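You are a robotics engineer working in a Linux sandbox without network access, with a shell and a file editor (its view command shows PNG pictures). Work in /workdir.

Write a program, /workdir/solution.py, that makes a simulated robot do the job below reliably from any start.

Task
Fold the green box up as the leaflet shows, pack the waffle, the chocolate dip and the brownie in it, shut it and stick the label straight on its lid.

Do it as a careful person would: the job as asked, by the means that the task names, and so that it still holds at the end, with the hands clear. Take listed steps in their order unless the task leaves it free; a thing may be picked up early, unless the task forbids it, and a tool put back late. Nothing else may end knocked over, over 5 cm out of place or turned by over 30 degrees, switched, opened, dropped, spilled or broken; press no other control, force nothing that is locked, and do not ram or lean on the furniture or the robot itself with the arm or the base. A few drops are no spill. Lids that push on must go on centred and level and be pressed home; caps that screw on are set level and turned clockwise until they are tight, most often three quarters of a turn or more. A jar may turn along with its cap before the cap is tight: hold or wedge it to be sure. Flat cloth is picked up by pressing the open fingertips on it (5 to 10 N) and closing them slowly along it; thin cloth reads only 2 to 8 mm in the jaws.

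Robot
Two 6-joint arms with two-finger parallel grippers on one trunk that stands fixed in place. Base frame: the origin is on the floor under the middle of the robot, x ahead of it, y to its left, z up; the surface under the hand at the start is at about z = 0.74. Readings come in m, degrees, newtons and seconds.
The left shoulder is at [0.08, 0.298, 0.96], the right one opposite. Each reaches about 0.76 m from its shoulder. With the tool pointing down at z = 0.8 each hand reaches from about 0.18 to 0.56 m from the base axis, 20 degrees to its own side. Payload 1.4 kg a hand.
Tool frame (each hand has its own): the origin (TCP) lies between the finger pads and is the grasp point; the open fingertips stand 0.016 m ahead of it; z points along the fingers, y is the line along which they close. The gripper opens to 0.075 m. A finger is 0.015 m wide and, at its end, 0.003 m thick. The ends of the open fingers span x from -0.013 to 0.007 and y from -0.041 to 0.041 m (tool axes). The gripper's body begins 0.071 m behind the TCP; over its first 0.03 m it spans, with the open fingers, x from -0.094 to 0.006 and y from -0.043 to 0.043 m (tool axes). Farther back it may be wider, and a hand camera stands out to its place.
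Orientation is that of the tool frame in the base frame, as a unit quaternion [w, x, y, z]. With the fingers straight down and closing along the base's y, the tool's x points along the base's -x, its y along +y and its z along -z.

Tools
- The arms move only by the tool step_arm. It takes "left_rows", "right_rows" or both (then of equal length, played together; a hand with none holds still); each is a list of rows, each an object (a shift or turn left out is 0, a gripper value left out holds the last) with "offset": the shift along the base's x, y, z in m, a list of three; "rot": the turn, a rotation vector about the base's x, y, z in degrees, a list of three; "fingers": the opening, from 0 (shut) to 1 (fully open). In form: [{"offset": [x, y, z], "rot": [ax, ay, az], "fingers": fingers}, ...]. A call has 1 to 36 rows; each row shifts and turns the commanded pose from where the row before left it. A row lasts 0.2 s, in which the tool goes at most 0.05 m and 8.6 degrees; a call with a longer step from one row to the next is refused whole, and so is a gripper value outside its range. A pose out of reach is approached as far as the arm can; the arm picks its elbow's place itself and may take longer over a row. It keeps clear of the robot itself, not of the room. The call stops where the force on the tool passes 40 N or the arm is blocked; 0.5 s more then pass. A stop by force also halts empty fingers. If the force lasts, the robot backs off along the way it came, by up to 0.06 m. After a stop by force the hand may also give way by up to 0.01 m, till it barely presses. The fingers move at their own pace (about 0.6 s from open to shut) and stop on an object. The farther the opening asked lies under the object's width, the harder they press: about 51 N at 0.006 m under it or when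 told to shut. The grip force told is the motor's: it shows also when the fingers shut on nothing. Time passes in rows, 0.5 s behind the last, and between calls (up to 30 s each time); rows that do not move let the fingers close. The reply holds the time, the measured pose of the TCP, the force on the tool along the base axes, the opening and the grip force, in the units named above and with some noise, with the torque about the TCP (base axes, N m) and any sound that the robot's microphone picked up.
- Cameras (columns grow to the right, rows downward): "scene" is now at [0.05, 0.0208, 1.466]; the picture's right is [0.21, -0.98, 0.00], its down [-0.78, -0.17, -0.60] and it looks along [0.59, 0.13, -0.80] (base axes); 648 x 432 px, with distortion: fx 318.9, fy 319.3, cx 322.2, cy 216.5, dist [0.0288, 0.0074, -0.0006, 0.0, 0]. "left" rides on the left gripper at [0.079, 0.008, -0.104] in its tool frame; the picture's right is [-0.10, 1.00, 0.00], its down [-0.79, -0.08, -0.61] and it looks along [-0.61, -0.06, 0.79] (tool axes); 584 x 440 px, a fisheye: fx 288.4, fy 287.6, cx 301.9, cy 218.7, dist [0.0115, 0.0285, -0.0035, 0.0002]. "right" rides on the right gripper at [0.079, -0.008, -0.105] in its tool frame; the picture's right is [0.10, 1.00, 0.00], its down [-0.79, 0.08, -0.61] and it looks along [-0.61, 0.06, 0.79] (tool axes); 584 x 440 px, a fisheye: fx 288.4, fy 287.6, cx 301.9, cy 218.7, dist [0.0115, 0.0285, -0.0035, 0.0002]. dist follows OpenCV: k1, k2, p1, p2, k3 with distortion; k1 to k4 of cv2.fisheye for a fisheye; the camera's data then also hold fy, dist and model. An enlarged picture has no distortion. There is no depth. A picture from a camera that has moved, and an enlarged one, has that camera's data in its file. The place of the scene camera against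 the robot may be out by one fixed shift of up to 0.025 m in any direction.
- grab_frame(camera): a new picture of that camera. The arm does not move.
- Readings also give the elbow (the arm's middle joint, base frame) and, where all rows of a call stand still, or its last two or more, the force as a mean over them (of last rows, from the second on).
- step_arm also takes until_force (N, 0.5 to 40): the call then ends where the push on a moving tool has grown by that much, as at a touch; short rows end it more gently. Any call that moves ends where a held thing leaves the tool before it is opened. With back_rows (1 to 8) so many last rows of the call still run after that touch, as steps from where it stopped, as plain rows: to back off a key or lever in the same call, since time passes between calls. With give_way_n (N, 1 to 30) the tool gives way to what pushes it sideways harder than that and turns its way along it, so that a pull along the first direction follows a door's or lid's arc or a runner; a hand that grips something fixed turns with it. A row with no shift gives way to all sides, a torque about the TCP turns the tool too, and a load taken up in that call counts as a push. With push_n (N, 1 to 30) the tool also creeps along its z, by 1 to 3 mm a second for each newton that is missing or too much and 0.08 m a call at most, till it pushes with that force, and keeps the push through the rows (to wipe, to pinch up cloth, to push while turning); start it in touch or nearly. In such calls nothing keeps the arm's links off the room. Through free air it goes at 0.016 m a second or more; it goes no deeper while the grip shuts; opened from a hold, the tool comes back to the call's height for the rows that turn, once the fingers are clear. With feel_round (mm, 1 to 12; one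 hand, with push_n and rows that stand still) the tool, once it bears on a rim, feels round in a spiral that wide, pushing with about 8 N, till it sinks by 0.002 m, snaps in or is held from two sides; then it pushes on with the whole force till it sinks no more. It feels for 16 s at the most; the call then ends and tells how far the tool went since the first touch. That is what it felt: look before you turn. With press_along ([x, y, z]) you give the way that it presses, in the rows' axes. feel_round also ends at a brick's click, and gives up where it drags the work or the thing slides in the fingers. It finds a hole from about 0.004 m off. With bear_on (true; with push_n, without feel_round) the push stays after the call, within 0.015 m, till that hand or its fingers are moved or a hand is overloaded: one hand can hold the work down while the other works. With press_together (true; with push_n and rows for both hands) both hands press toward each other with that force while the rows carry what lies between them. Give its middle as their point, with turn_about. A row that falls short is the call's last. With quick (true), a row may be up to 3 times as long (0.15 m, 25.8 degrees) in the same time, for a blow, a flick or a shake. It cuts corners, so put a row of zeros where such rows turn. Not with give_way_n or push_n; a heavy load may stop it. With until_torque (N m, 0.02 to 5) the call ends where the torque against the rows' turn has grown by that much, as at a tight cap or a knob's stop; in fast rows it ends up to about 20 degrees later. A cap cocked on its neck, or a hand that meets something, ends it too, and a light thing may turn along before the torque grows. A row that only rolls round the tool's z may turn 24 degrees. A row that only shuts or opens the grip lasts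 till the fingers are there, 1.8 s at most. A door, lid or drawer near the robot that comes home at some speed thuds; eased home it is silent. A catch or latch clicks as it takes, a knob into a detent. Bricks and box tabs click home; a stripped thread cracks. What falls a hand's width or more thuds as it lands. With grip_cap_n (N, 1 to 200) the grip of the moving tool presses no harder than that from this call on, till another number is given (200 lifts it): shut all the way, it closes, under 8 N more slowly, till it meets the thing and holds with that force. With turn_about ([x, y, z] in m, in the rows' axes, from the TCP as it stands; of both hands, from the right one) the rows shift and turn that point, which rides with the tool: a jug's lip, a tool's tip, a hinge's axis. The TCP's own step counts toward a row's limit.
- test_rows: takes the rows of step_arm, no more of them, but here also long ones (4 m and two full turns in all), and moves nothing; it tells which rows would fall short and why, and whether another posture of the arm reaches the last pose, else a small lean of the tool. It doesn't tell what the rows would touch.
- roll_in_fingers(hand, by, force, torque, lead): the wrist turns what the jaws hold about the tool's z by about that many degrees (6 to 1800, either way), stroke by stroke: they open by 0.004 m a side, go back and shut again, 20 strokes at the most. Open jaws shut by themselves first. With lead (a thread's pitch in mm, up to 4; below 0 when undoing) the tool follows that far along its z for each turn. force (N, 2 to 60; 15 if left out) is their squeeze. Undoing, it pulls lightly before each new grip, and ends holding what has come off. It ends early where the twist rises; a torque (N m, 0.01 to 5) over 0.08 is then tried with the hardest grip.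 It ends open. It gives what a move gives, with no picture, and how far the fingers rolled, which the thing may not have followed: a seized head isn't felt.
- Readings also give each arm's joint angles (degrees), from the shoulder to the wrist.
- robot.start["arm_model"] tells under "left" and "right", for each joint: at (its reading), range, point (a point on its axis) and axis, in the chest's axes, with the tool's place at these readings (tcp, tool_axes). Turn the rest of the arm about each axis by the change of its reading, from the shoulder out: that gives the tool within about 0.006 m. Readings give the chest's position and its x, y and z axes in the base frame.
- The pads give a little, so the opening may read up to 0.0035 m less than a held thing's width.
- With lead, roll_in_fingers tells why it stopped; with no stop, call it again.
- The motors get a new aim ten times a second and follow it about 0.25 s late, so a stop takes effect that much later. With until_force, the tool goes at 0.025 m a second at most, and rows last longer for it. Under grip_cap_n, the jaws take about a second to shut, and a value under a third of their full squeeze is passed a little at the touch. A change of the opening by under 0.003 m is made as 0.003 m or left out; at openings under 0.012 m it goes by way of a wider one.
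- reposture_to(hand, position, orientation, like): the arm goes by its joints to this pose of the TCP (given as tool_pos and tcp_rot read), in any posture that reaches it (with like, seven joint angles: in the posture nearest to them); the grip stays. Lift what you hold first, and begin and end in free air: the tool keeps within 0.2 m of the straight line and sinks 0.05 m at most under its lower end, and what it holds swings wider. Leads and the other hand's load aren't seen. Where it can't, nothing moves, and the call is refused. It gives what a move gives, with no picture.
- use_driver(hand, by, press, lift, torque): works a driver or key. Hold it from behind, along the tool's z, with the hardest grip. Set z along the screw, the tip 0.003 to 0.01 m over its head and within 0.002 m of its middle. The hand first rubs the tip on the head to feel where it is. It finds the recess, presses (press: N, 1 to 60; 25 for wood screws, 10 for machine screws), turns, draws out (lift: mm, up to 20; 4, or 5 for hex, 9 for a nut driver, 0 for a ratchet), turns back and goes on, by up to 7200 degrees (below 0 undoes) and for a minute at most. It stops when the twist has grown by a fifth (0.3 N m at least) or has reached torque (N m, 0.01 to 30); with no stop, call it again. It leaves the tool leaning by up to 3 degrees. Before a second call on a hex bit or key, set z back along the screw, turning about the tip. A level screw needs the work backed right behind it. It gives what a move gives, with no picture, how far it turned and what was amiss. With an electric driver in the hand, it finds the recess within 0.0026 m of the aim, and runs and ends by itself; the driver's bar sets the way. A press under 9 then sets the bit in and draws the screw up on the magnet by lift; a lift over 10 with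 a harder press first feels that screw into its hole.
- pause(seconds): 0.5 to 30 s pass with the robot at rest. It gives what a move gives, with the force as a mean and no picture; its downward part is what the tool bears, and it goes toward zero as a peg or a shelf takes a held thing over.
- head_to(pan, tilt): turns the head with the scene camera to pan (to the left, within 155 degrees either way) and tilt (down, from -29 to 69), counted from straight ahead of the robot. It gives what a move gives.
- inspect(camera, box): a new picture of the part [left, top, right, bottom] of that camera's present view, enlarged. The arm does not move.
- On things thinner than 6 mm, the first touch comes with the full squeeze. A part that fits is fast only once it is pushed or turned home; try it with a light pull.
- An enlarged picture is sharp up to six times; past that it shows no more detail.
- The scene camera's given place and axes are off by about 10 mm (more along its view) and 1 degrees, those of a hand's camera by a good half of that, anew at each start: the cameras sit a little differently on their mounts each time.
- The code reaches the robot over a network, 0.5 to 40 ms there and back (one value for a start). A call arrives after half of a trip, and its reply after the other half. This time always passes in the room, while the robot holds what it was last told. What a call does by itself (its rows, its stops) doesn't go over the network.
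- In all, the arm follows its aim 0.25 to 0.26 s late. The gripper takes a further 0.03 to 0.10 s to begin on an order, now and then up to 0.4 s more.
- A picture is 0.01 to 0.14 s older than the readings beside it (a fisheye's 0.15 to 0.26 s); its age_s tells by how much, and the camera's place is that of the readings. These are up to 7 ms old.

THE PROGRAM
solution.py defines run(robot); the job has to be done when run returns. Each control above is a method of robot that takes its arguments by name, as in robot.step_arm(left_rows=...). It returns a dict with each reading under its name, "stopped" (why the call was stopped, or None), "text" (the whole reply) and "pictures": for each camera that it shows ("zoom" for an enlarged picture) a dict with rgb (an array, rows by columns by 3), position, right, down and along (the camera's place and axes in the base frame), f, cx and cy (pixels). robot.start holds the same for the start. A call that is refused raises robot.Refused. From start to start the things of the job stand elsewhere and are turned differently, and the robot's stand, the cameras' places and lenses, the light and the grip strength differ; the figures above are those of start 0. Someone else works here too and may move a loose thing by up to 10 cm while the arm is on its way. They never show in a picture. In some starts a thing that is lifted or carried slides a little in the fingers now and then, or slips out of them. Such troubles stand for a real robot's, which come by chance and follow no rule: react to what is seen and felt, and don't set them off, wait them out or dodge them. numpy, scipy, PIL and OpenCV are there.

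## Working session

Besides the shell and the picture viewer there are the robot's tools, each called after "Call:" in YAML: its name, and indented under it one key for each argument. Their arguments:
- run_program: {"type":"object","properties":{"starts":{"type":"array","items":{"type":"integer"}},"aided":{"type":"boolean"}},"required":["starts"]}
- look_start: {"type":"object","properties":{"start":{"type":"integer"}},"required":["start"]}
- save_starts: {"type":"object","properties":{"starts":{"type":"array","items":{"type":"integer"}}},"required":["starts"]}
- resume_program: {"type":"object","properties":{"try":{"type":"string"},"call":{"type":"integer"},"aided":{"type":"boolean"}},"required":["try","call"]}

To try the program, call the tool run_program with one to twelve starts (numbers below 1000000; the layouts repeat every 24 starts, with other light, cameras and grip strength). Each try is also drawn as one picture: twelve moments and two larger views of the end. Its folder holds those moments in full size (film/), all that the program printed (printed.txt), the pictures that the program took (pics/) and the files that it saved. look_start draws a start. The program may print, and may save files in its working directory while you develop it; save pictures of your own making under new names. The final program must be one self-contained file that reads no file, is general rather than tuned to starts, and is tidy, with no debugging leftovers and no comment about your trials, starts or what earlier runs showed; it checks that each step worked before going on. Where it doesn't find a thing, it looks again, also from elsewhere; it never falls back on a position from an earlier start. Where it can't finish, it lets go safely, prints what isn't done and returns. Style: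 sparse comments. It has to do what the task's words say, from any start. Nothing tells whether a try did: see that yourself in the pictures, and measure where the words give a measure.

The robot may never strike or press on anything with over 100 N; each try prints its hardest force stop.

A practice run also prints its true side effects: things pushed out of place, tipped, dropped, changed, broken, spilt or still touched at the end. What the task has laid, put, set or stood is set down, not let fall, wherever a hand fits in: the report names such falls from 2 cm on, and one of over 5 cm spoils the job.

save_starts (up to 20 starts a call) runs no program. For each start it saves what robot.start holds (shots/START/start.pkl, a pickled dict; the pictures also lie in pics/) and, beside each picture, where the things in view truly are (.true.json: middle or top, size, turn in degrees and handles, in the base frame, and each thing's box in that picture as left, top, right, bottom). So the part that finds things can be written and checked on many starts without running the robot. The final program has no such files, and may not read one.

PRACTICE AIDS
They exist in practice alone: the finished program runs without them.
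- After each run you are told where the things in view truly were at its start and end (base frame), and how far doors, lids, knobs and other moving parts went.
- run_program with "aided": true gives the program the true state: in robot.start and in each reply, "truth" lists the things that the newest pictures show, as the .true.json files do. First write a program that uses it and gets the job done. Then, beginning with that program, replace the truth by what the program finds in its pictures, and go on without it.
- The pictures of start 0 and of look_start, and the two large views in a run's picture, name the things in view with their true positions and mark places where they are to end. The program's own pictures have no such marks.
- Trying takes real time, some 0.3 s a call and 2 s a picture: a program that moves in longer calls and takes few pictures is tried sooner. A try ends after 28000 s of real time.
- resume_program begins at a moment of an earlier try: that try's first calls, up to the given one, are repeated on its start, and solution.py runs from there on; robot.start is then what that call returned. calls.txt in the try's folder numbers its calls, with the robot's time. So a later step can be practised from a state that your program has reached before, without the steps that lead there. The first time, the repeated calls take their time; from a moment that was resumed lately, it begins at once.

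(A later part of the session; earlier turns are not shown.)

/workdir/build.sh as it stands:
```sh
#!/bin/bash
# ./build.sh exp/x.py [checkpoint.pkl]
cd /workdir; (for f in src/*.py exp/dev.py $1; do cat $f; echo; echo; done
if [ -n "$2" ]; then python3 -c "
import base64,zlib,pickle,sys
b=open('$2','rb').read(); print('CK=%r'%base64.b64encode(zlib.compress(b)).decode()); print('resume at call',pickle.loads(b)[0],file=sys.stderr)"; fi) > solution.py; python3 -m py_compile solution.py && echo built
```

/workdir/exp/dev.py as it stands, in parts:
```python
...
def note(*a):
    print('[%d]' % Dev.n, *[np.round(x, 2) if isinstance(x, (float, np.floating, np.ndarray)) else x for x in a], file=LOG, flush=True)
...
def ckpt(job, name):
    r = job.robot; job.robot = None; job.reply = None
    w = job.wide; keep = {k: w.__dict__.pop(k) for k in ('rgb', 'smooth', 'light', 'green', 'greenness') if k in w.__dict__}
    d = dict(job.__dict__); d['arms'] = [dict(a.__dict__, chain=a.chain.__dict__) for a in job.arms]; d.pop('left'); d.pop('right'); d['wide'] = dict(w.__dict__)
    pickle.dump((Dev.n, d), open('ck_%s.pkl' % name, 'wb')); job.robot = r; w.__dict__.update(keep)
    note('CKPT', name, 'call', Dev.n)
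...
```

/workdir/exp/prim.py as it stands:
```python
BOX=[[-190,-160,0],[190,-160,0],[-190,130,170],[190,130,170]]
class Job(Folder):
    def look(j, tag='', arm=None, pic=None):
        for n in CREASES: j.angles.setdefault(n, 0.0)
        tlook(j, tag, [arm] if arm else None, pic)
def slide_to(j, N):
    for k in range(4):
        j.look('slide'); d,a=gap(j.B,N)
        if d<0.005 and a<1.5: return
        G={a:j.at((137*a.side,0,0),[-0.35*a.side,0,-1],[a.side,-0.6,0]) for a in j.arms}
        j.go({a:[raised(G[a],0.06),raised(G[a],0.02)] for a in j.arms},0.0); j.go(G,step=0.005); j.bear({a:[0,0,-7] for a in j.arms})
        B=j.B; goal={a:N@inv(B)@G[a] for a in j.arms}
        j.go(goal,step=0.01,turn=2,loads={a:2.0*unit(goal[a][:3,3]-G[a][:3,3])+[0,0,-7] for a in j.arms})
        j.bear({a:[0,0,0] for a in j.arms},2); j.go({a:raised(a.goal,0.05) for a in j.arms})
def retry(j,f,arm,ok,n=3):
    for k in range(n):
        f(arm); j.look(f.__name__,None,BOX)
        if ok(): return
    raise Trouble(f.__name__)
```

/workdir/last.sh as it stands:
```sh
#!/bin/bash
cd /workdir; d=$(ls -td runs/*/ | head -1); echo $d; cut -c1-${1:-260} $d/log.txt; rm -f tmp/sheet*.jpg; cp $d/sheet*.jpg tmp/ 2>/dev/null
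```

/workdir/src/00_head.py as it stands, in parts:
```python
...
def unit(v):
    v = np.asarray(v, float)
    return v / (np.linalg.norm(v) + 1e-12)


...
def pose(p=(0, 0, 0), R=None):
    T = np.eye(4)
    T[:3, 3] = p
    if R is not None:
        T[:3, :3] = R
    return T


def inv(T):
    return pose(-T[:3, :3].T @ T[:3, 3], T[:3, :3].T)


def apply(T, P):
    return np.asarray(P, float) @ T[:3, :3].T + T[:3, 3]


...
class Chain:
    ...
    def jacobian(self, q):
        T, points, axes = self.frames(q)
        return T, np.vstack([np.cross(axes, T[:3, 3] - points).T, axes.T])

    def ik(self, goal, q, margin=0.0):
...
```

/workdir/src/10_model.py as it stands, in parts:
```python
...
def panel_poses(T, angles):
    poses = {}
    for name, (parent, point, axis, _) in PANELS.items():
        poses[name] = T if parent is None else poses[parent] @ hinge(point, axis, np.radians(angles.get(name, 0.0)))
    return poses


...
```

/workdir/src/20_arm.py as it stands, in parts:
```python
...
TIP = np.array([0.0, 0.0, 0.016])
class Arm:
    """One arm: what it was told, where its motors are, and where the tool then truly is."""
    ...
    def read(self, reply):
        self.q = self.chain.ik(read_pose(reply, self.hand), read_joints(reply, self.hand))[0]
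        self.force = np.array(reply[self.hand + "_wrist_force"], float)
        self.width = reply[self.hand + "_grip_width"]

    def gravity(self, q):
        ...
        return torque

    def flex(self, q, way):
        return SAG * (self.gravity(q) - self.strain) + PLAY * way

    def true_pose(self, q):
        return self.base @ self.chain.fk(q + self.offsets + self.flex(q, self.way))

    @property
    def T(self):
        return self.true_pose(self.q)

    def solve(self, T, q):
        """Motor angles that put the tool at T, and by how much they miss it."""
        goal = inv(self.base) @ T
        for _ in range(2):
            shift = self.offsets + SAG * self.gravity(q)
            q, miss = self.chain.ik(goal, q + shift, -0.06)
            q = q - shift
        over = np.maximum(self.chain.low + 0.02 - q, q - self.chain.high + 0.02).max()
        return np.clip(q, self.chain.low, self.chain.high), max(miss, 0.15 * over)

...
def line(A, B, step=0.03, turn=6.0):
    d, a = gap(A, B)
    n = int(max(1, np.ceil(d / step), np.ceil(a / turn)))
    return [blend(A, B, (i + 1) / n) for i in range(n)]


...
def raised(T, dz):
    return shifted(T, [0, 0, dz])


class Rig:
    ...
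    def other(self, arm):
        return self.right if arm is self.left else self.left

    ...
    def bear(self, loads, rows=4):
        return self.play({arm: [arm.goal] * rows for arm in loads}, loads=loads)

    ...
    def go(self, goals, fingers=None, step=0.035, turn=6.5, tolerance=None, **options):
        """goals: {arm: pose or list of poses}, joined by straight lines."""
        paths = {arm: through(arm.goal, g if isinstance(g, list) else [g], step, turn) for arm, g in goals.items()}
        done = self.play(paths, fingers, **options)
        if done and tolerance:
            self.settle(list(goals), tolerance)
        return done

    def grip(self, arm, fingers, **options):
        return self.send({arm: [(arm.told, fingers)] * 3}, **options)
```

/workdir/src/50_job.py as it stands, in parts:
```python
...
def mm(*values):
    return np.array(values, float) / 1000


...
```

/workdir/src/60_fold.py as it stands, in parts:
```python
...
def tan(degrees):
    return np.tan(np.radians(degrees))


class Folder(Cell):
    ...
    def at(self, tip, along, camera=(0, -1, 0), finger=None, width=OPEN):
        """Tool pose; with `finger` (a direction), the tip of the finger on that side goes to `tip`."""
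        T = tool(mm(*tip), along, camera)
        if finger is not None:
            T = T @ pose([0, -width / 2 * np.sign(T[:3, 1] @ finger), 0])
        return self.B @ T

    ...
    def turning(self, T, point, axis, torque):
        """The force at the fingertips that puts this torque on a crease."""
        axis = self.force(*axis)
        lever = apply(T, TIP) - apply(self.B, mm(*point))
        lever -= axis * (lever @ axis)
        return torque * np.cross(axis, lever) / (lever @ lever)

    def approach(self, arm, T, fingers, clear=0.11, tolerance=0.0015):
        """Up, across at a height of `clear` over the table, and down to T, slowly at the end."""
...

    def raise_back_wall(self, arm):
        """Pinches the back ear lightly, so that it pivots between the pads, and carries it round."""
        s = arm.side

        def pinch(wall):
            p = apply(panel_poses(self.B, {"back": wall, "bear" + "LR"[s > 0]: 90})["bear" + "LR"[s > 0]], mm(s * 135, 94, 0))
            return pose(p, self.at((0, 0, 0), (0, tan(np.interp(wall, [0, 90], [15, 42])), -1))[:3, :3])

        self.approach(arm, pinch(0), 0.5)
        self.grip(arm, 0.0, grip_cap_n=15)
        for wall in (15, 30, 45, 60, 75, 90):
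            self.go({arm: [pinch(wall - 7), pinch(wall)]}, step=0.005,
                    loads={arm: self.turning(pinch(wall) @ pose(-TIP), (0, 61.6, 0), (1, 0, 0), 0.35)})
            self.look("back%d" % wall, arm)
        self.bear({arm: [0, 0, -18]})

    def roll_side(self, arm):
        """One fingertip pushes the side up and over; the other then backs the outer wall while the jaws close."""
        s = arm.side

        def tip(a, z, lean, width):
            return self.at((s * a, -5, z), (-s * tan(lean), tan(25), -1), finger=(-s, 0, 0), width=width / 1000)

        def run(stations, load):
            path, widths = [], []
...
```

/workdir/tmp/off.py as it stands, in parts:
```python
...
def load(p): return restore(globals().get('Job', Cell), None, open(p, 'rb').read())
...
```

Call:
resume_program:
  try: "runs/032_start0"
  call: 150
  aided: true

```text
start 0: the program ran to its end; ended at 342 s after 73 calls; force stops 0; side effects: waffle box right front ear is still touched; waffle box right back ear is still touched; waffle box left inner is still touched; picture: runs/033_start0/film.png
truly, at the start (base frame, m): green box middle [0.432, 0.085, 0.741], turned -76.0 degrees; waffle middle [0.457, 0.403, 0.749], turned 129.0 degrees; green box inside top [0.435, 0.086, 0.743], turned -76.0 degrees; chocolate dip middle [0.32, 0.573, 0.748], turned -28.0 degrees; brownie middle [0.336, 0.398, 0.748], turned 170.0 degrees; label middle [0.402, -0.283, 0.815], turned -84.0 degrees; label feeder middle [0.439, -0.279, 0.777], turned -84.0 degrees; green box left inner wall middle [0.379, 0.29, 0.741], turned to 0.0 degrees (shut 90.0, open 0.0); green box left front ear middle [0.309, 0.185, 0.741], turned to -0.0 degrees (shut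 90.0, open 0.0); green box left wall top middle [0.388, 0.255, 0.741], turned to 0.0 degrees (shut 90.0, open 0.0); green box left outer wall middle [0.397, 0.219, 0.741], turned to 0.0 degrees (shut 90.0, open 0.0); green box left back ear middle [0.491, 0.233, 0.741], turned to 0.0 degrees (shut 90.0, open 0.0); green box front wall middle [0.339, 0.062, 0.741], turned to 0.0 degrees (shut 90.0, open 0.0); green box right inner wall middle [0.485, -0.119, 0.741], turned to 0.0 degrees (shut 90.0, open 0.0); green box back wall middle [0.524, 0.109, 0.741], turned to -0.0 degrees (shut 90.0, open 0.0); green box right front ear middle [0.372, -0.062, 0.741], turned to -0.0 degrees (shut 90.0, open 0.0)
truly, at the end (base frame, m): green box middle [0.386, 0.036, 0.745], turned -93.0 degrees; waffle middle [0.457, 0.403, 0.749], turned 129.0 degrees; green box inside top [0.39, 0.035, 0.747], turned -93.0 degrees; chocolate dip middle [0.32, 0.573, 0.748], turned -28.0 degrees; brownie middle [0.336, 0.398, 0.748], turned 170.0 degrees; label middle [0.402, -0.283, 0.815], turned -84.0 degrees; green box right back ear middle [0.475, -0.07, 0.769], turned to 87.5 degrees (shut 90.0, open 0.0); green box left inner wall middle [0.396, 0.141, 0.823], turned to 71.7 degrees (shut 90.0, open 0.0); green box left front ear middle [0.35, 0.138, 0.787], turned to 88.9 degrees (shut 90.0, open 0.0); green box left wall top middle [0.396, 0.173, 0.808], turned to 27.8 degrees (shut 90.0, open 0.0); green box left outer wall middle [0.394, 0.156, 0.775], turned to 60.0 degrees (shut 90.0, open 0.0); green box right lid wing middle [0.57, -0.091, 0.742], turned to 1.2 degrees (shut 90.0, open 0.0); green box right outer wall middle [0.379, -0.102, 0.746], turned to 0.9 degrees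 (shut 90.0, open 0.0); green box back wall middle [0.481, 0.031, 0.741], turned to 3.5 degrees (shut 90.0, open 0.0); green box right wall top middle [0.377, -0.139, 0.746], turned to 0.1 degrees (shut 90.0, open 0.0); green box front wall middle [0.318, 0.039, 0.782], turned to 75.2 degrees (shut 90.0, open 0.0)
truly, parts that move: green box left inner wall turns from 90 (shut) to 0 (open) degrees: 0 at the start, 0 to 122.4 on the way, 71.7 at the end; green box left front ear turns from 90 (shut) to 0 (open) degrees: -0 at the start, -77.5 to 172 on the way, 88.9 at the end; green box left wall top turns from 90 (shut) to 0 (open) degrees: 0 at the start, 0 to 63 on the way, 27.8 at the end; green box left outer wall turns from 90 (shut) to 0 (open) degrees: 0 at the start, 0 to 96.2 on the way, 60 at the end; green box left back ear turns from 90 (shut) to 0 (open) degrees: 0 at the start, 0 to 172 on the way, 92 at the end; green box front wall turns from 90 (shut) to 0 (open) degrees: 0 at the start, 0 to 161.3 on the way, 75.2 at the end; green box right inner wall turns from 90 (shut) to 0 (open) degrees: 0 at the start, 0 to 0 on the way, -0 at the end; green box back wall turns from 90 (shut) to 0 (open) degrees: -0 at the start, -0 to 36.1 on the way, 3.5 at the end
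```

```bash
cd /workdir && ./last.sh
```

```text
runs/033_start0/
[151]  box [0.423, 0.035, 0.741] -87 tilt 0 | F=82 feL=91 beL=92 tL=1 iL=1 feR=-38 beR=1 
[159] held box [0.424, 0.035, 0.741] -87 tilt 0 | F=82 feL=91 beL=92 oL=32 tL=1 feR=-38 beR=1 
[168] flat box [0.425, 0.035, 0.741] -87 tilt 0 | F=82 feL=91 beL=92 oL=32 tL=1 beR=172 wR=1 r tip [22.4 85.2  9.3] err [1.9 1.5 1.1] F [-0. -1.  8.] w75
[170] crease_back_ear box [0.425, 0.035, 0.741] -87 tilt 0 | F=82 feL=91 beL=92 oL=32 tL=1 beR=95 wR=1 
[179] flat box [0.425, 0.035, 0.741] -87 tilt 0 | F=78 feL=91 beL=92 oL=32 tL=1 feR=172 beR=94 r tip [ 59.  -56.2   4.4] err [ 2.   1.4 -5.6] F [-1.  6. -1.] w0
[181] crease_front_ear box [0.425, 0.035, 0.741] -87 tilt 0 | F=78 feL=91 beL=92 oL=32 tL=1 feR=91 beR=94 
[181] CKPT earR call 181
[189] back15 box [0.425, 0.035, 0.741] -87 tilt 0 | F=78 B=6 feL=91 beL=92 oL=32 feR=91 beR=90 wR=1 r tip [98.6 96.9 23.8] err [-1.4  7.7 -3.3] F [-2.  9. -2.] w3
[191] back30 box [0.425, 0.035, 0.741] -87 tilt 0 | F=78 B=12 feL=91 beL=92 oL=32 feR=91 beR=90 wR=1 r tip [98.5 92.4 28.3] err [-1.5 13.7 -3.5] F [-2.  9. -2.] w3
[193] back45 box [0.424, 0.035, 0.741] -88 tilt 0 | F=78 B=18 feL=91 beL=92 oL=32 feR=91 beR=90 wR=1 r tip [98.  89.  32.7] err [-1.  19.9 -0.9] F [-0. 10. -1.] w3
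[195] back60 box [0.423, 0.034, 0.741] -89 tilt 0 | F=78 B=24 feL=91 beL=92 oL=32 feR=91 beR=90 wR=1 r tip [98.1 84.1 36.4] err [ 0.1 24.6  4.2] F [ 0. 11. -1.] w3
[197] back75 box [0.421, 0.033, 0.741] -90 tilt 0 | F=76 B=30 feL=91 beL=92 oL=32 feR=90 beR=89 wR=1 r tip [98.2 79.  39.8] err [ 0.5 28.3 12.1] F [ 0. 12.  3.] w3
[199] back90 box [0.419, 0.033, 0.741] -92 tilt 0 | F=72 B=36 feL=91 beL=92 oL=32 feR=98 beR=88 wR=1 r tip [98.6 74.4 41.9] err [-0.2 32.2 21.4] F [ 2. 10.  5.] w3
[201] back box [0.419, 0.033, 0.741] -92 tilt 0 | F=73 B=32 feL=91 beL=92 oL=32 feR=99 beR=88 wR=1 r tip [97.7 75.6 39.7] err [-1.1 33.5 19.2] F [ 4.  4. 20.] w3
[201] CKPT back call 201
[204] free box [0.388, 0.036, 0.747] -93 tilt 5 | F=78 B=5 feL=90 oL=31 feR=94 beR=87 oR=1 wR=1 r tip [96.9 64.7 21.4] err [-1.8 22.5  0.9] F [ 1.  3. 15.] w3
[204] CKPT free call 204
[207] up box [0.387, 0.036, 0.747] -93 tilt 5 | B=5 feL=90 oL=87 tL=4 iL=4 feR=95 beR=87 oR=1 wR=1 l tip [-132.5   -4.6  104.3] err [0.6 0.4 1.8] F [-2.  0.  2.] w58
[209] 135 box [0.387, 0.036, 0.747] -93 tilt 5 | F=78 B=5 feL=123 oL=96 tL=32 iL=13 beR=87 oR=1 wR=1 l tip [-92.1  -7.7  87.9] err [ 1.4 -2.7 -0.2] F [-2. -0.  3.] w58
[211] 180 box [0.387, 0.036, 0.741] -93 tilt 0 | F=77 feL=122 beL=92 oL=96 tL=63 iL=23 beR=88 oR=1 wR=1 l tip [-81.1 -15.7  54.7] err [ -1.  -10.7  -0.8] F [-3. -2.  8.] w58
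[213] 200 box [0.387, 0.036, 0.741] -93 tilt 0 | F=76 feL=118 beL=92 oL=96 tL=41 iL=60 beR=87 oR=1 wR=1 l tip [-76.2 -10.7  50.3] err [ 3.2 -5.7  7.3] F [-6. -5. 10.] w55
[215] 220 box [0.387, 0.036, 0.741] -93 tilt 0 | F=75 feL=108 beL=92 oL=95 tL=18 iL=94 beR=87 oR=1 wR=1 l tip [-78.7  -9.8  50.3] err [ 4.7 -4.8 15.7] F [-6. -8. 20.] w45
[217] 240 box [0.387, 0.036, 0.741] -93 tilt 0 | F=74 feL=90 beL=92 oL=90 tL=8 iL=122 beR=87 oR=1 wR=1 l tip [-86.8 -10.3  47.2] err [ 2.7 -5.3 19.9] F [ -5. -10.  23.] w34
[220] shut box [0.387, 0.036, 0.741] -94 tilt 0 | F=75 feL=89 beL=92 oL=90 tL=24 iL=113 beR=88 oR=1 wR=1 l tip [-91.7  -9.8  45.8] err [ 8.3 -4.8 24.8] F [ -3. -12.  23.] w30
[223] end box [0.386, 0.036, 0.745] -93 tilt 4 | F=75 B=4 feL=89 oL=60 tL=28 iL=72 beR=88 oR=1 wR=1 l tip [-99.3 -32.2  94.4] err [0.5 5.2 5.5] F [ 0.  2. -0.] w30
[223] 
[223] CKPT end call 223
```

View /workdir/tmp/sheet0.jpg

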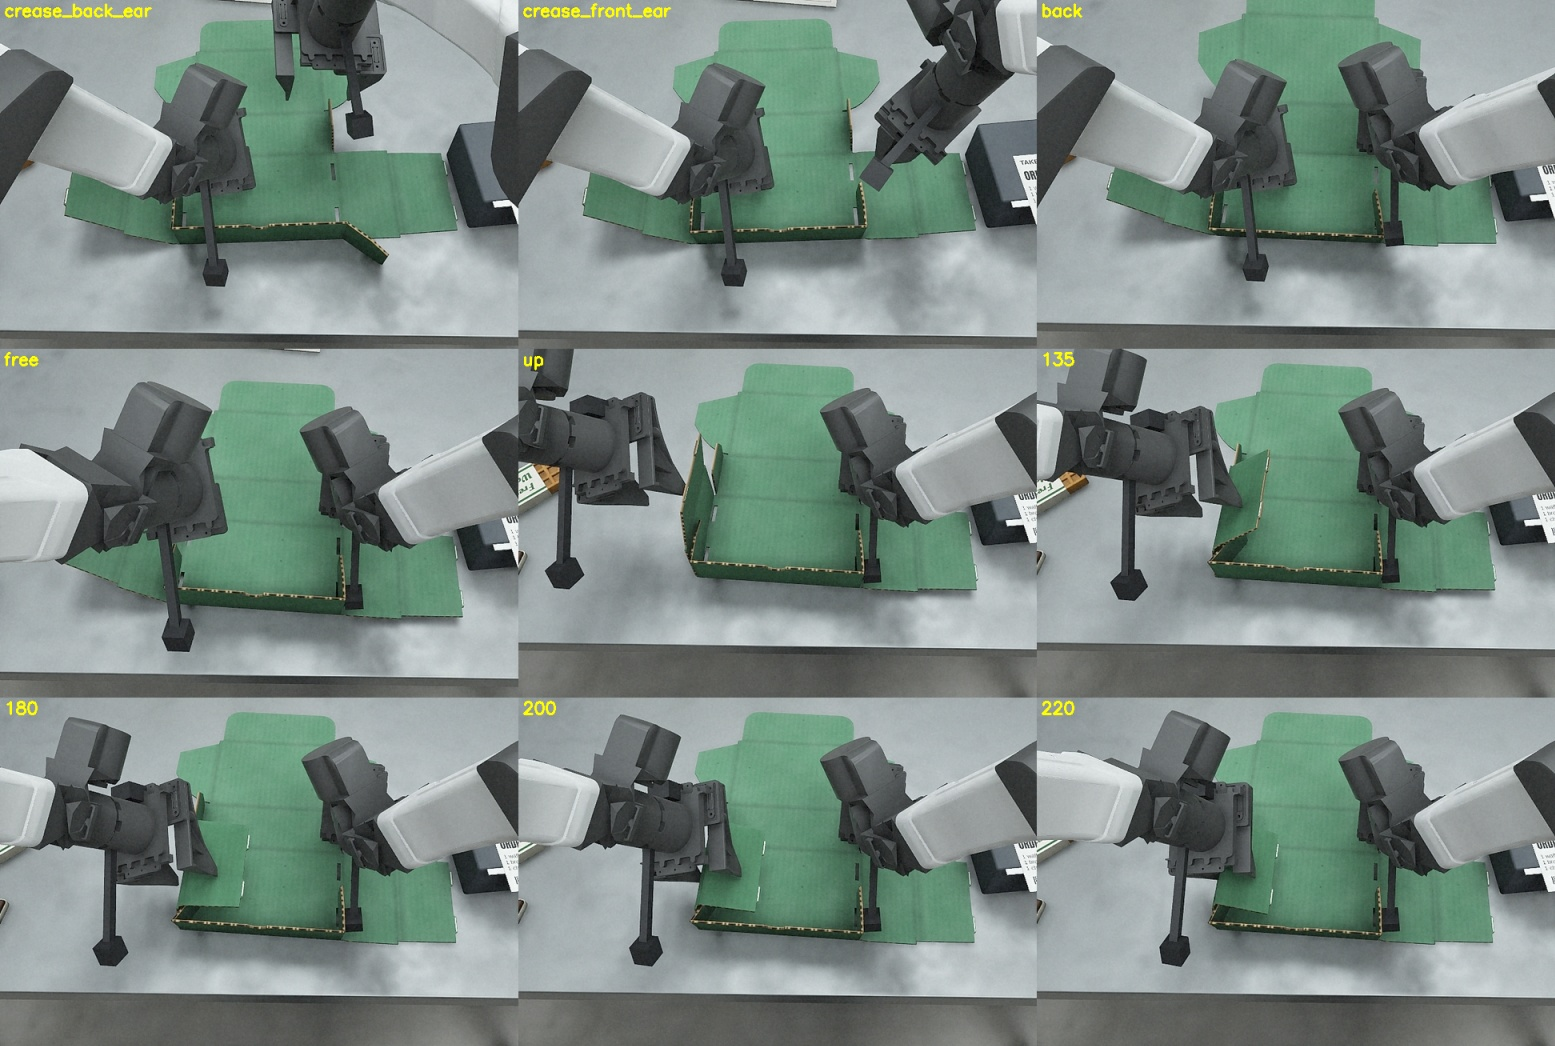

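View /workdir/tmp/sheet1.jpg

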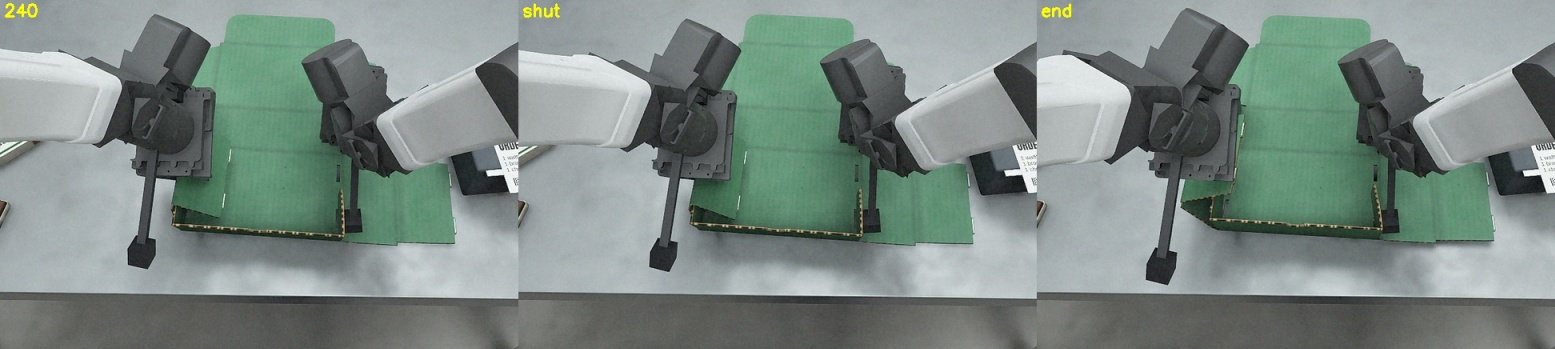

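```bash
cd /workdir
python3 - <<'E'
p='src/60_fold.py'; s=open(p).read()
a=s.index('    def raise_back_wall'); b=s.index('    def roll_side')
s=s[:a]+'''    def raise_back_wall(self, arm):
        """Pinches the back ear's corner lightly, so that it pivots between the pads, and carries it round."""
        s, name, holder = arm.side, "bear" + "LR"[arm.side > 0], self.other(arm)

        def pinch(wall):
            p = apply(panel_poses(np.eye(4), {"back": wall, name: 90})[name], mm(s * 146, 102, -0.8)) * 1000
            return self.at(p, (0, tan(np.interp(wall, [0, 90], [12, 48])), -1)) @ pose(mm(-1, 0, 8))

        self.approach(arm, pinch(0), 0.4)
        self.grip(arm, 0.0, grip_cap_n=10)
        for wall in (15, 30, 45, 60, 75, 90):
            pull = self.turning(pinch(wall), (0, 61.6, 0), (1, 0, 0), 0.45)
            self.go({arm: [pinch(wall - 7), pinch(wall)]}, step=0.005, loads={arm: pull, holder: [*(-0.6 * pull[:2]), -22]})
            self.look("back%d" % wall, arm)
        self.bear({arm: [0, 0, -18], holder: np.zeros(3)})

'''+s[b:]
open(p,'w').write(s)
E
cat > exp/f2.py <<'E'
def experiment(j):
    L,R=j.arms; A=j.angles; j.look()
    j.go({R:raised(R.goal,0.03)})
    j.raise_back_wall(R); j.look('back',R,BOX); ckpt(j,'back')
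    j.go({L:[L.goal@pose([0,0,-0.12])]}); j.look('free',R,BOX); ckpt(j,'free')
    if A['back']<80: return
    j.roll_side(L); j.look('end',L,BOX); note(j.heard)
E
./build.sh "exp/prim.py exp/f2.py" runs/033_start0/ck_earR.pkl
```

```text
builtresume at call 181
```

Call:
resume_program:
  try: "runs/033_start0"
  call: 181
  aided: true

```text
start 0: the program ran to its end; ended at 318 s after 23 calls; force stops 0; side effects: waffle box right front ear is still touched; waffle box right back ear is still touched; picture: runs/034_start0/film.png
truly, at the start (base frame, m): green box middle [0.432, 0.085, 0.741], turned -76.0 degrees; waffle middle [0.457, 0.403, 0.749], turned 129.0 degrees; green box inside top [0.435, 0.086, 0.743], turned -76.0 degrees; chocolate dip middle [0.32, 0.573, 0.748], turned -28.0 degrees; brownie middle [0.336, 0.398, 0.748], turned 170.0 degrees; label middle [0.402, -0.283, 0.815], turned -84.0 degrees; label feeder middle [0.439, -0.279, 0.777], turned -84.0 degrees; green box left inner wall middle [0.379, 0.29, 0.741], turned to 0.0 degrees (shut 90.0, open 0.0); green box left front ear middle [0.309, 0.185, 0.741], turned to -0.0 degrees (shut 90.0, open 0.0); green box left wall top middle [0.388, 0.255, 0.741], turned to 0.0 degrees (shut 90.0, open 0.0); green box left outer wall middle [0.397, 0.219, 0.741], turned to 0.0 degrees (shut 90.0, open 0.0); green box left back ear middle [0.491, 0.233, 0.741], turned to 0.0 degrees (shut 90.0, open 0.0); green box front wall middle [0.339, 0.062, 0.741], turned to 0.0 degrees (shut 90.0, open 0.0); green box right inner wall middle [0.485, -0.119, 0.741], turned to 0.0 degrees (shut 90.0, open 0.0); green box back wall middle [0.524, 0.109, 0.741], turned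 to -0.0 degrees (shut 90.0, open 0.0); green box right front ear middle [0.372, -0.062, 0.741], turned to -0.0 degrees (shut 90.0, open 0.0)
truly, at the end (base frame, m): green box middle [0.421, 0.035, 0.741], turned -88.0 degrees; waffle middle [0.457, 0.403, 0.749], turned 129.0 degrees; green box inside top [0.425, 0.035, 0.743], turned -88.0 degrees; chocolate dip middle [0.32, 0.573, 0.748], turned -28.0 degrees; brownie middle [0.336, 0.398, 0.748], turned 170.0 degrees; label middle [0.402, -0.283, 0.815], turned -84.0 degrees; green box right back ear middle [0.475, -0.064, 0.783], turned to 88.4 degrees (shut 90.0, open 0.0); green box right outer wall middle [0.427, -0.103, 0.742], turned to 0.1 degrees (shut 90.0, open 0.0); green box right front ear middle [0.384, -0.066, 0.779], turned to 90.4 degrees (shut 90.0, open 0.0); green box right wall top middle [0.428, -0.14, 0.742], turned to 0.1 degrees (shut 90.0, open 0.0); green box left front ear middle [0.376, 0.133, 0.779], turned to 90.6 degrees (shut 90.0, open 0.0); green box front wall middle [0.353, 0.032, 0.774], turned to 77.8 degrees (shut 90.0, open 0.0); green box back wall middle [0.496, 0.038, 0.773], turned to 66.3 degrees (shut 90.0, open 0.0); green box right inner wall middle [0.43, -0.177, 0.742], turned to -0.0 degrees (shut 90.0, open 0.0); green box right lid wing middle [0.539, -0.078, 0.859], turned to 0.7 degrees (shut 90.0, open 0.0); green box left back ear middle [0.466, 0.136, 0.783], turned to 91.8 degrees (shut 90.0, open 0.0)
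truly, parts that move: green box left inner wall turns from 90 (shut) to 0 (open) degrees: 0 at the start, 0 to 1.2 on the way, 1.2 at the end; green box left front ear turns from 90 (shut) to 0 (open) degrees: -0 at the start, -0 to 90.7 on the way, 90.6 at the end; green box left wall top turns from 90 (shut) to 0 (open) degrees: 0 at the start, 0 to 1.1 on the way, 1.1 at the end; green box left outer wall turns from 90 (shut) to 0 (open) degrees: 0 at the start, 0 to 32.4 on the way, 31.5 at the end; green box left back ear turns from 90 (shut) to 0 (open) degrees: 0 at the start, 0 to 91.9 on the way, 91.8 at the end; green box front wall turns from 90 (shut) to 0 (open) degrees: 0 at the start, 0 to 83.9 on the way, 77.8 at the end; green box right inner wall turns from 90 (shut) to 0 (open) degrees: 0 at the start, 0 to 0 on the way, -0 at the end; green box back wall turns from 90 (shut) to 0 (open) degrees: -0 at the start, -0 to 66.3 on the way, 66.3 at the end
```

```bash
cd /workdir && ./last.sh; wc -l runs/033_start0/calls.txt
```

```text
runs/034_start0/
[182]  box [0.425, 0.035, 0.741] -87 tilt 0 | F=78 feL=91 beL=92 oL=32 tL=1 feR=91 beR=94 
[190] back15 box [0.425, 0.035, 0.741] -87 tilt 0 | F=78 B=7 feL=91 beL=92 oL=32 feR=91 beR=90 wR=1 r tip [98.5 95.5 42.1] err [-2.3  3.4 -5.5] F [-3.  9. -2.] w3
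[192] back30 box [0.425, 0.035, 0.741] -87 tilt 0 | F=78 B=15 feL=91 beL=92 oL=32 feR=91 beR=90 wR=1 r tip [98.7 87.6 47.6] err [-2.1  9.8 -5.6] F [-1. 10. -2.] w3
[194] back45 box [0.425, 0.035, 0.741] -87 tilt 0 | F=78 B=25 feL=91 beL=92 oL=32 feR=91 beR=90 wR=1 r tip [98.5 77.  53.1] err [-2.3 14.5 -1.6] F [-0.  9. -1.] w3
[196] back60 box [0.425, 0.035, 0.741] -87 tilt 0 | F=78 B=37 feL=91 beL=92 oL=32 feR=91 beR=90 wR=1 r tip [98.1 64.4 56.3] err [-2.7 17.   4.2] F [-0.  9.  1.] w3
[198] back75 box [0.425, 0.035, 0.741] -87 tilt 0 | F=78 B=48 feL=91 beL=92 oL=32 feR=91 beR=90 wR=1 r tip [97.9 51.8 57. ] err [-2.9 18.1 11.4] F [-0.  7.  3.] w3
[200] back90 box [0.425, 0.035, 0.741] -87 tilt 0 | F=78 B=56 feL=91 beL=92 oL=32 feR=91 beR=90 wR=1 r tip [97.2 41.9 55.5] err [-3.6 19.7 19.7] F [ 2.  2. 12.] w3
[202] back box [0.421, 0.035, 0.741] -88 tilt 0 | F=78 B=65 feL=91 beL=92 oL=32 feR=91 beR=89 r tip [98.6 26.1 24.2] err [ -2.2   3.9 -11.6] F [-1.  2. 10.] w3
[202] CKPT back call 202
[204] free box [0.421, 0.035, 0.741] -88 tilt 0 | F=78 B=66 feL=91 beL=92 feR=90 beR=88 wR=1 r tip [98.5 29.8 23.3] err [ -2.1   2.9 -12.5] F [-1.  1. 13.] w3
[204] CKPT free call 204
[204] CKPT end call 204
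223 runs/033_start0/calls.txt
```

```bash
cd /workdir
python3 - <<'E'
p='src/60_fold.py'; s=open(p).read()
a=s.index('        self.approach(arm, pinch(0), 0.4)'); b=s.index('    def roll_side')
s=s[:a]+'''        self.approach(arm, pinch(0), 0.4)
        self.grip(arm, 0.0, grip_cap_n=28)
        torque = 0.65
        for wall in (15, 30, 45, 60, 75, 90):
            pull = self.turning(pinch(wall), (0, 61.6, 0), (1, 0, 0), torque)
            self.go({arm: [pinch(wall - 7), pinch(wall)]}, step=0.005, loads={arm: pull, holder: [*(-0.7 * pull[:2]), -24]})
            torque = np.clip(torque + 8 * arm.lag @ unit(pull), 0.3, 1.1)
            self.look("back%d %.2f" % (wall, torque), arm)
        self.bear({arm: [0, 0, -20], holder: np.zeros(3)})

'''+s[b:]
open(p,'w').write(s)
p='src/20_arm.py'; s=open(p).read()
s=s.replace('''    def solve(self, T, q):''','''    @property
    def lag(self):
        return apply(self.goal, TIP) - apply(self.T, TIP)

    def solve(self, T, q):''')
open(p,'w').write(s)
E
./build.sh "exp/prim.py exp/f2.py" runs/033_start0/ck_earR.pkl
```

```text
builtresume at call 181
```

Call:
resume_program:
  try: "runs/033_start0"
  call: 181
  aided: true

```text
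start 0: the program ran to its end; ended at 317 s after 22 calls; force stops 0; side effects: waffle box right back ear is still touched; picture: runs/035_start0/film.png
truly, at the start (base frame, m): green box middle [0.432, 0.085, 0.741], turned -76.0 degrees; waffle middle [0.457, 0.403, 0.749], turned 129.0 degrees; green box inside top [0.435, 0.086, 0.743], turned -76.0 degrees; chocolate dip middle [0.32, 0.573, 0.748], turned -28.0 degrees; brownie middle [0.336, 0.398, 0.748], turned 170.0 degrees; label middle [0.402, -0.283, 0.815], turned -84.0 degrees; label feeder middle [0.439, -0.279, 0.777], turned -84.0 degrees; green box left inner wall middle [0.379, 0.29, 0.741], turned to 0.0 degrees (shut 90.0, open 0.0); green box left front ear middle [0.309, 0.185, 0.741], turned to -0.0 degrees (shut 90.0, open 0.0); green box left wall top middle [0.388, 0.255, 0.741], turned to 0.0 degrees (shut 90.0, open 0.0); green box left outer wall middle [0.397, 0.219, 0.741], turned to 0.0 degrees (shut 90.0, open 0.0); green box left back ear middle [0.491, 0.233, 0.741], turned to 0.0 degrees (shut 90.0, open 0.0); green box front wall middle [0.339, 0.062, 0.741], turned to 0.0 degrees (shut 90.0, open 0.0); green box right inner wall middle [0.485, -0.119, 0.741], turned to 0.0 degrees (shut 90.0, open 0.0); green box back wall middle [0.524, 0.109, 0.741], turned to -0.0 degrees (shut 90.0, open 0.0); green box right front ear middle [0.372, -0.062, 0.741], turned to -0.0 degrees (shut 90.0, open 0.0)
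truly, at the end (base frame, m): green box middle [0.426, 0.035, 0.742], turned -88.0 degrees; green box inside top [0.43, 0.036, 0.743], turned -88.0 degrees; chocolate dip middle [0.32, 0.573, 0.748], turned -28.0 degrees; brownie middle [0.336, 0.398, 0.748], turned 170.0 degrees; label middle [0.402, -0.283, 0.815], turned -84.0 degrees; green box right back ear middle [0.498, -0.061, 0.784], turned to 91.1 degrees (shut 90.0, open 0.0); green box left front ear middle [0.381, 0.133, 0.779], turned to 90.7 degrees (shut 90.0, open 0.0); green box right outer wall middle [0.431, -0.102, 0.742], turned to 0.0 degrees (shut 90.0, open 0.0); green box right front ear middle [0.388, -0.065, 0.779], turned to 90.8 degrees (shut 90.0, open 0.0); green box front wall middle [0.357, 0.033, 0.775], turned to 77.8 degrees (shut 90.0, open 0.0); green box right lid wing middle [0.589, -0.076, 0.826], turned to 0.8 degrees (shut 90.0, open 0.0); green box back wall middle [0.513, 0.039, 0.764], turned to 40.7 degrees (shut 90.0, open 0.0); green box right wall top middle [0.432, -0.139, 0.742], turned to 0.1 degrees (shut 90.0, open 0.0); green box left outer wall middle [0.421, 0.168, 0.76], turned to 32.3 degrees (shut 90.0, open 0.0); green box lid middle [0.584, 0.041, 0.825], turned to -0.0 degrees (shut 90.0, open 0.0); green box right inner wall middle [0.434, -0.176, 0.742], turned to -0.0 degrees (shut 90.0, open 0.0)
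truly, parts that move: green box left inner wall turns from 90 (shut) to 0 (open) degrees: 0 at the start, 0 to 0 on the way, 0 at the end; green box left front ear turns from 90 (shut) to 0 (open) degrees: -0 at the start, -0 to 90.7 on the way, 90.7 at the end; green box left wall top turns from 90 (shut) to 0 (open) degrees: 0 at the start, 0 to 1.1 on the way, 1.1 at the end; green box left outer wall turns from 90 (shut) to 0 (open) degrees: 0 at the start, 0 to 32.3 on the way, 32.3 at the end; green box left back ear turns from 90 (shut) to 0 (open) degrees: 0 at the start, 0 to 0 on the way, 0 at the end; green box front wall turns from 90 (shut) to 0 (open) degrees: 0 at the start, 0 to 77.8 on the way, 77.8 at the end; green box right inner wall turns from 90 (shut) to 0 (open) degrees: 0 at the start, 0 to 0 on the way, -0 at the end; green box back wall turns from 90 (shut) to 0 (open) degrees: -0 at the start, -0 to 52.3 on the way, 40.7 at the end
```

```bash
cd /workdir && ./last.sh
```

```text
runs/035_start0/
[182]  box [0.425, 0.035, 0.741] -87 tilt 0 | F=78 feL=91 oL=32 tL=1 feR=91 beR=94 
[189] back15 0.69 box [0.425, 0.035, 0.741] -87 tilt 0 | F=78 B=8 feL=91 oL=32 feR=91 beR=90 wR=1 r tip [97.6 99.9 50.5] err [-3.2  7.8  2.9] F [-1. 10. -2.] w2
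[191] back30 0.79 box [0.425, 0.035, 0.741] -87 tilt 0 | F=78 B=15 feL=91 oL=32 feR=91 beR=90 wR=1 r tip [96.6 92.  57. ] err [-4.2 14.3  3.9] F [-0. 11. -0.] w2
[193] back45 0.95 box [0.425, 0.035, 0.741] -87 tilt 0 | F=78 B=24 feL=91 oL=32 feR=91 beR=91 wR=1 r tip [95.3 82.1 63.2] err [-5.5 19.6  8.5] F [-0. 11.  3.] w2
[195] back60 1.10 box [0.425, 0.035, 0.741] -87 tilt 0 | F=78 B=36 feL=91 oL=32 feR=91 beR=91 wR=1 r tip [93.1 69.1 68.1] err [-7.7 21.6 16. ] F [1. 9. 9.] w2
[197] back75 1.10 box [0.425, 0.035, 0.741] -87 tilt 0 | F=78 B=45 feL=91 oL=32 feR=91 beR=92 wR=1 r tip [92.4 56.2 68.9] err [-8.4 22.7 23.2] F [ 2.  7. 15.] w2
[199] back90 1.10 box [0.425, 0.035, 0.741] -87 tilt 0 | F=78 B=52 feL=91 oL=32 feR=91 beR=92 wR=1 r tip [92.9 45.2 64.1] err [-7.9 22.9 28.3] F [ 3. -1. 26.] w2
[201] back box [0.425, 0.035, 0.742] -88 tilt 0 | F=78 B=42 feL=91 oL=32 feR=91 beR=92 wR=1 r tip [95.2 58.7 67.8] err [-5.6 36.5 32. ] F [ 3. -3. 21.] w3
[201] CKPT back call 201
[203] free box [0.426, 0.035, 0.742] -88 tilt 0 | F=78 B=41 feL=91 oL=32 feR=91 beR=91 wR=1 r tip [95.  59.8 67.7] err [-5.7 37.4 31.9] F [ 2. -2. 21.] w2
[203] CKPT free call 203
[203] CKPT end call 203
```

```bash
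cd /workdir && cat > tmp/r3.py <<'E'
exec(open('/workdir/tmp/off.py').read())
import sys
M=pickle.load(open('runs/035_start0/moves.pkl','rb'))
j=load('runs/035_start0/ck_back.pkl'); R=j.right
for h,told,got,q,F,Tq,aim,way in M:
    if h!='right': continue
    qt=R.chain.ik(told,q)[0]; T,J=R.chain.jacobian(q); tau=-J.T@np.r_[F,Tq]
    print(np.round(apply(inv(j.B)@told,TIP)*1000),np.round(apply(inv(j.B)@got,TIP)*1000),'dq',np.degrees(qt-q),'tau',tau,'F',np.array(F),np.round(Tq,2)*10,'lean',round(np.degrees(np.arctan2(got[0,2],-got[2,2]))))
E
python3 tmp/r3.py
```

```text
[114.  -8. 143.] [111.  -7. 134.] dq [-0.2 -1.  -0.9  2.   0.5  0.5] tau [-0.5  0.  -0.1 -0.1  0.2  0.1] F [-0.9  0.8  0. ] [-0.1 -0.6  0.5] lean 11
[101. 112.  42.] [103. 111.  40.] dq [ 0.4  0.1 -0.6 -0.   0.5 -0.4] tau [-0.1 -1.  -1.2 -1.   0.   0.1] F [-3.6 -1.7 -0.7] [ 0.1  0.4 -0.1] lean 13
[ 96. 108.  39.] [100. 111.  42.] dq [ 0.3  1.2 -1.8  1.2 -0.8 -0.4] tau [-0.1 -0.4 -1.  -1.2  0.   0.1] F [-4.5 -2.   0.7] [-0.3 -0.4  0. ] lean 13
[ 96. 109.  42.] [100. 111.  43.] dq [ 0.3  1.4 -2.6  1.6 -0.8 -0.4] tau [ 0.9 -1.1 -1.6 -1.5 -0.3  0.2] F [-5.  -4.4 -0.2] [-0.1 -0.5 -0.2] lean 13
[ 96. 109.  42.] [ 99. 114.  49.] dq [ 0.3  1.1 -0.6  0.4 -0.7 -0.5] tau [ 0.6 -0.9 -1.3 -1.2 -0.2  0.1] F [-4.2 -3.3 -0.2] [-0.1 -0.5 -0.7] lean 14
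[88. 77. 65.] [ 98. 105.  57.] dq [ 1.5 -1.9  1.1  4.5 -2.   0.7] tau [ 1.5  0.4  2.2  2.3 -0.5 -0.1] F [ 9.6  1.9 -2.1] [ 0.  -1.1  0. ] lean 21
[92. 49. 51.] [97. 96. 62.] dq [ 1.8 -0.9  1.9  7.2 -3.3  0.9] tau [ 2.3  1.2  3.   2.3 -0.8  0.1] F [10.8  0.7 -0.5] [-0.3 -0.7  0.7] lean 28
[99. 14. 30.] [97. 85. 65.] dq [ 2.2  0.8  2.7 10.4 -4.5  1.2] tau [ 2.3  2.8  4.2  2.5 -0.9  0.1] F [10.6  0.7  2.7] [-0.8 -2.4  0.3] lean 36
[112. -26.   1.] [96. 70. 66.] dq [ 2.3  3.1  3.8 13.4 -6.   1.4] tau [ 2.6  5.3  5.6  2.7 -1.3  0.2] F [ 9.5 -0.9  8.8] [-1.3 -3.   0.8] lean 43
[130. -62. -30.] [96. 56. 64.] dq [ 2.1  5.3  4.8 16.6 -7.9  1.4] tau [ 2.6  7.6  6.6  3.1 -1.6  0.3] F [ 7.6 -2.  14.9] [-2.2 -3.3  0.4] lean 50
[148. -81. -60.] [97. 46. 57.] dq [ 1.4  8.   5.2 17.9 -8.5  1.5] tau [ 1.  10.8  6.6  3.3 -1.7  0.3] F [-1.1 -3.  25.5] [-1.9 -1.4 -0.5] lean 57
[141. -32. -43.] [99. 63. 64.] dq [-0.1  7.   3.8 14.5 -6.9  1.6] tau [ 0.4  8.8  4.8  2.3 -1.2  0.4] F [-3.2 -2.9 21.3] [-2.8  1.2  0.6] lean 59
```

View /workdir/tmp/sheet0.jpg

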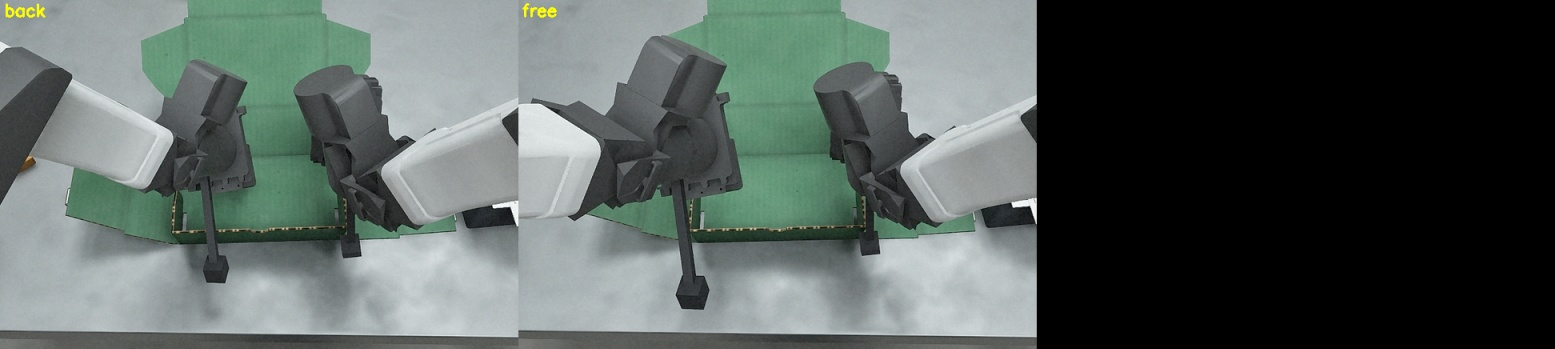

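```bash
cd /workdir && cat > tmp/r3.py <<'E'
exec(open('/workdir/tmp/off.py').read())
j=load('runs/035_start0/ck_back.pkl')
D=[]
for f in sorted(glob.glob('runs/0[23]*/moves.pkl')):
    for m in pickle.load(open(f,'rb')):
        h,told,got,q,F,Tq=m[:6]; R=j.left if h=='left' else j.right
        qt,e=R.chain.ik(told,q); T,J=R.chain.jacobian(q); tau=-J.T@np.r_[F,Tq]
        if e<1e-3: D.append(np.r_[np.degrees(qt-q),tau,int(f[5:8]),R.gravity(q)])
D=np.array(D); print(D.shape)
im=np.full((600,1200,3),255,np.uint8)
for k in range(6):
    ox,oy=200+400*(k%3),150+300*(k//3); sy=12 if k<3 else 30
    cv2.line(im,(ox-190,oy),(ox+190,oy),(200,200,200)); cv2.line(im,(ox,oy-140),(ox,oy+140),(200,200,200))
    for t in (-15,-10,-5,5,10,15): cv2.line(im,(ox+t*10,oy-4),(ox+t*10,oy+4),(0,0,0))
    K=[80,80,80,40,20,20][k]; cv2.line(im,(ox-60,int(oy+np.radians(6)*K*sy)),(ox+60,int(oy-np.radians(6)*K*sy)),(0,200,0))
    for d in D: cv2.circle(im,(int(ox+d[k]*10),int(oy-d[6+k]*sy)),2,(0,0,255) if d[12]>=33 else (255,0,0),-1)
cv2.imwrite('tmp/a.png',im)
E
python3 tmp/r3.py
```

```text
(424, 19)
```

View /workdir/tmp/a.png

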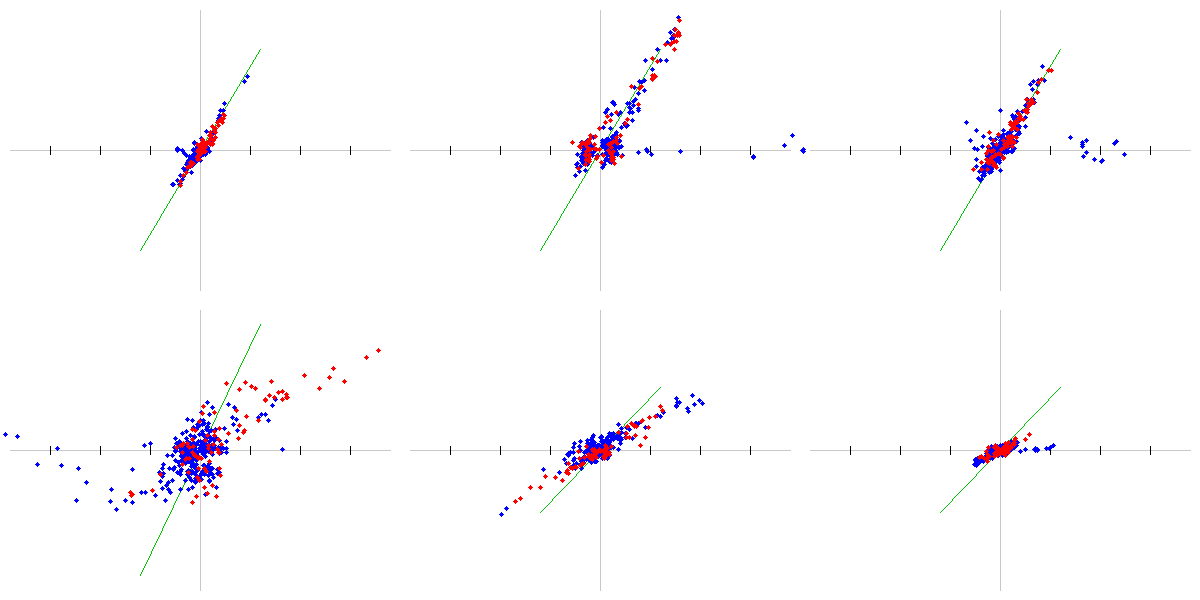

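```bash
cd /workdir
sed -i 's/^SOFTNESS = .*/SOFTNESS = 1 \/ np.array([80.0, 80.0, 80.0, 10.5, 10.5, 10.5])/' src/20_arm.py
python3 - <<'E'
p='src/60_fold.py'; s=open(p).read()
s=s.replace("torque = 0.65\n","torque = 0.6\n").replace("torque + 8 * arm.lag","torque + 6 * arm.lag").replace("grip_cap_n=28","grip_cap_n=22")
open(p,'w').write(s)
E
./build.sh "exp/prim.py exp/f2.py" runs/033_start0/ck_earR.pkl
```

```text
builtresume at call 181
```

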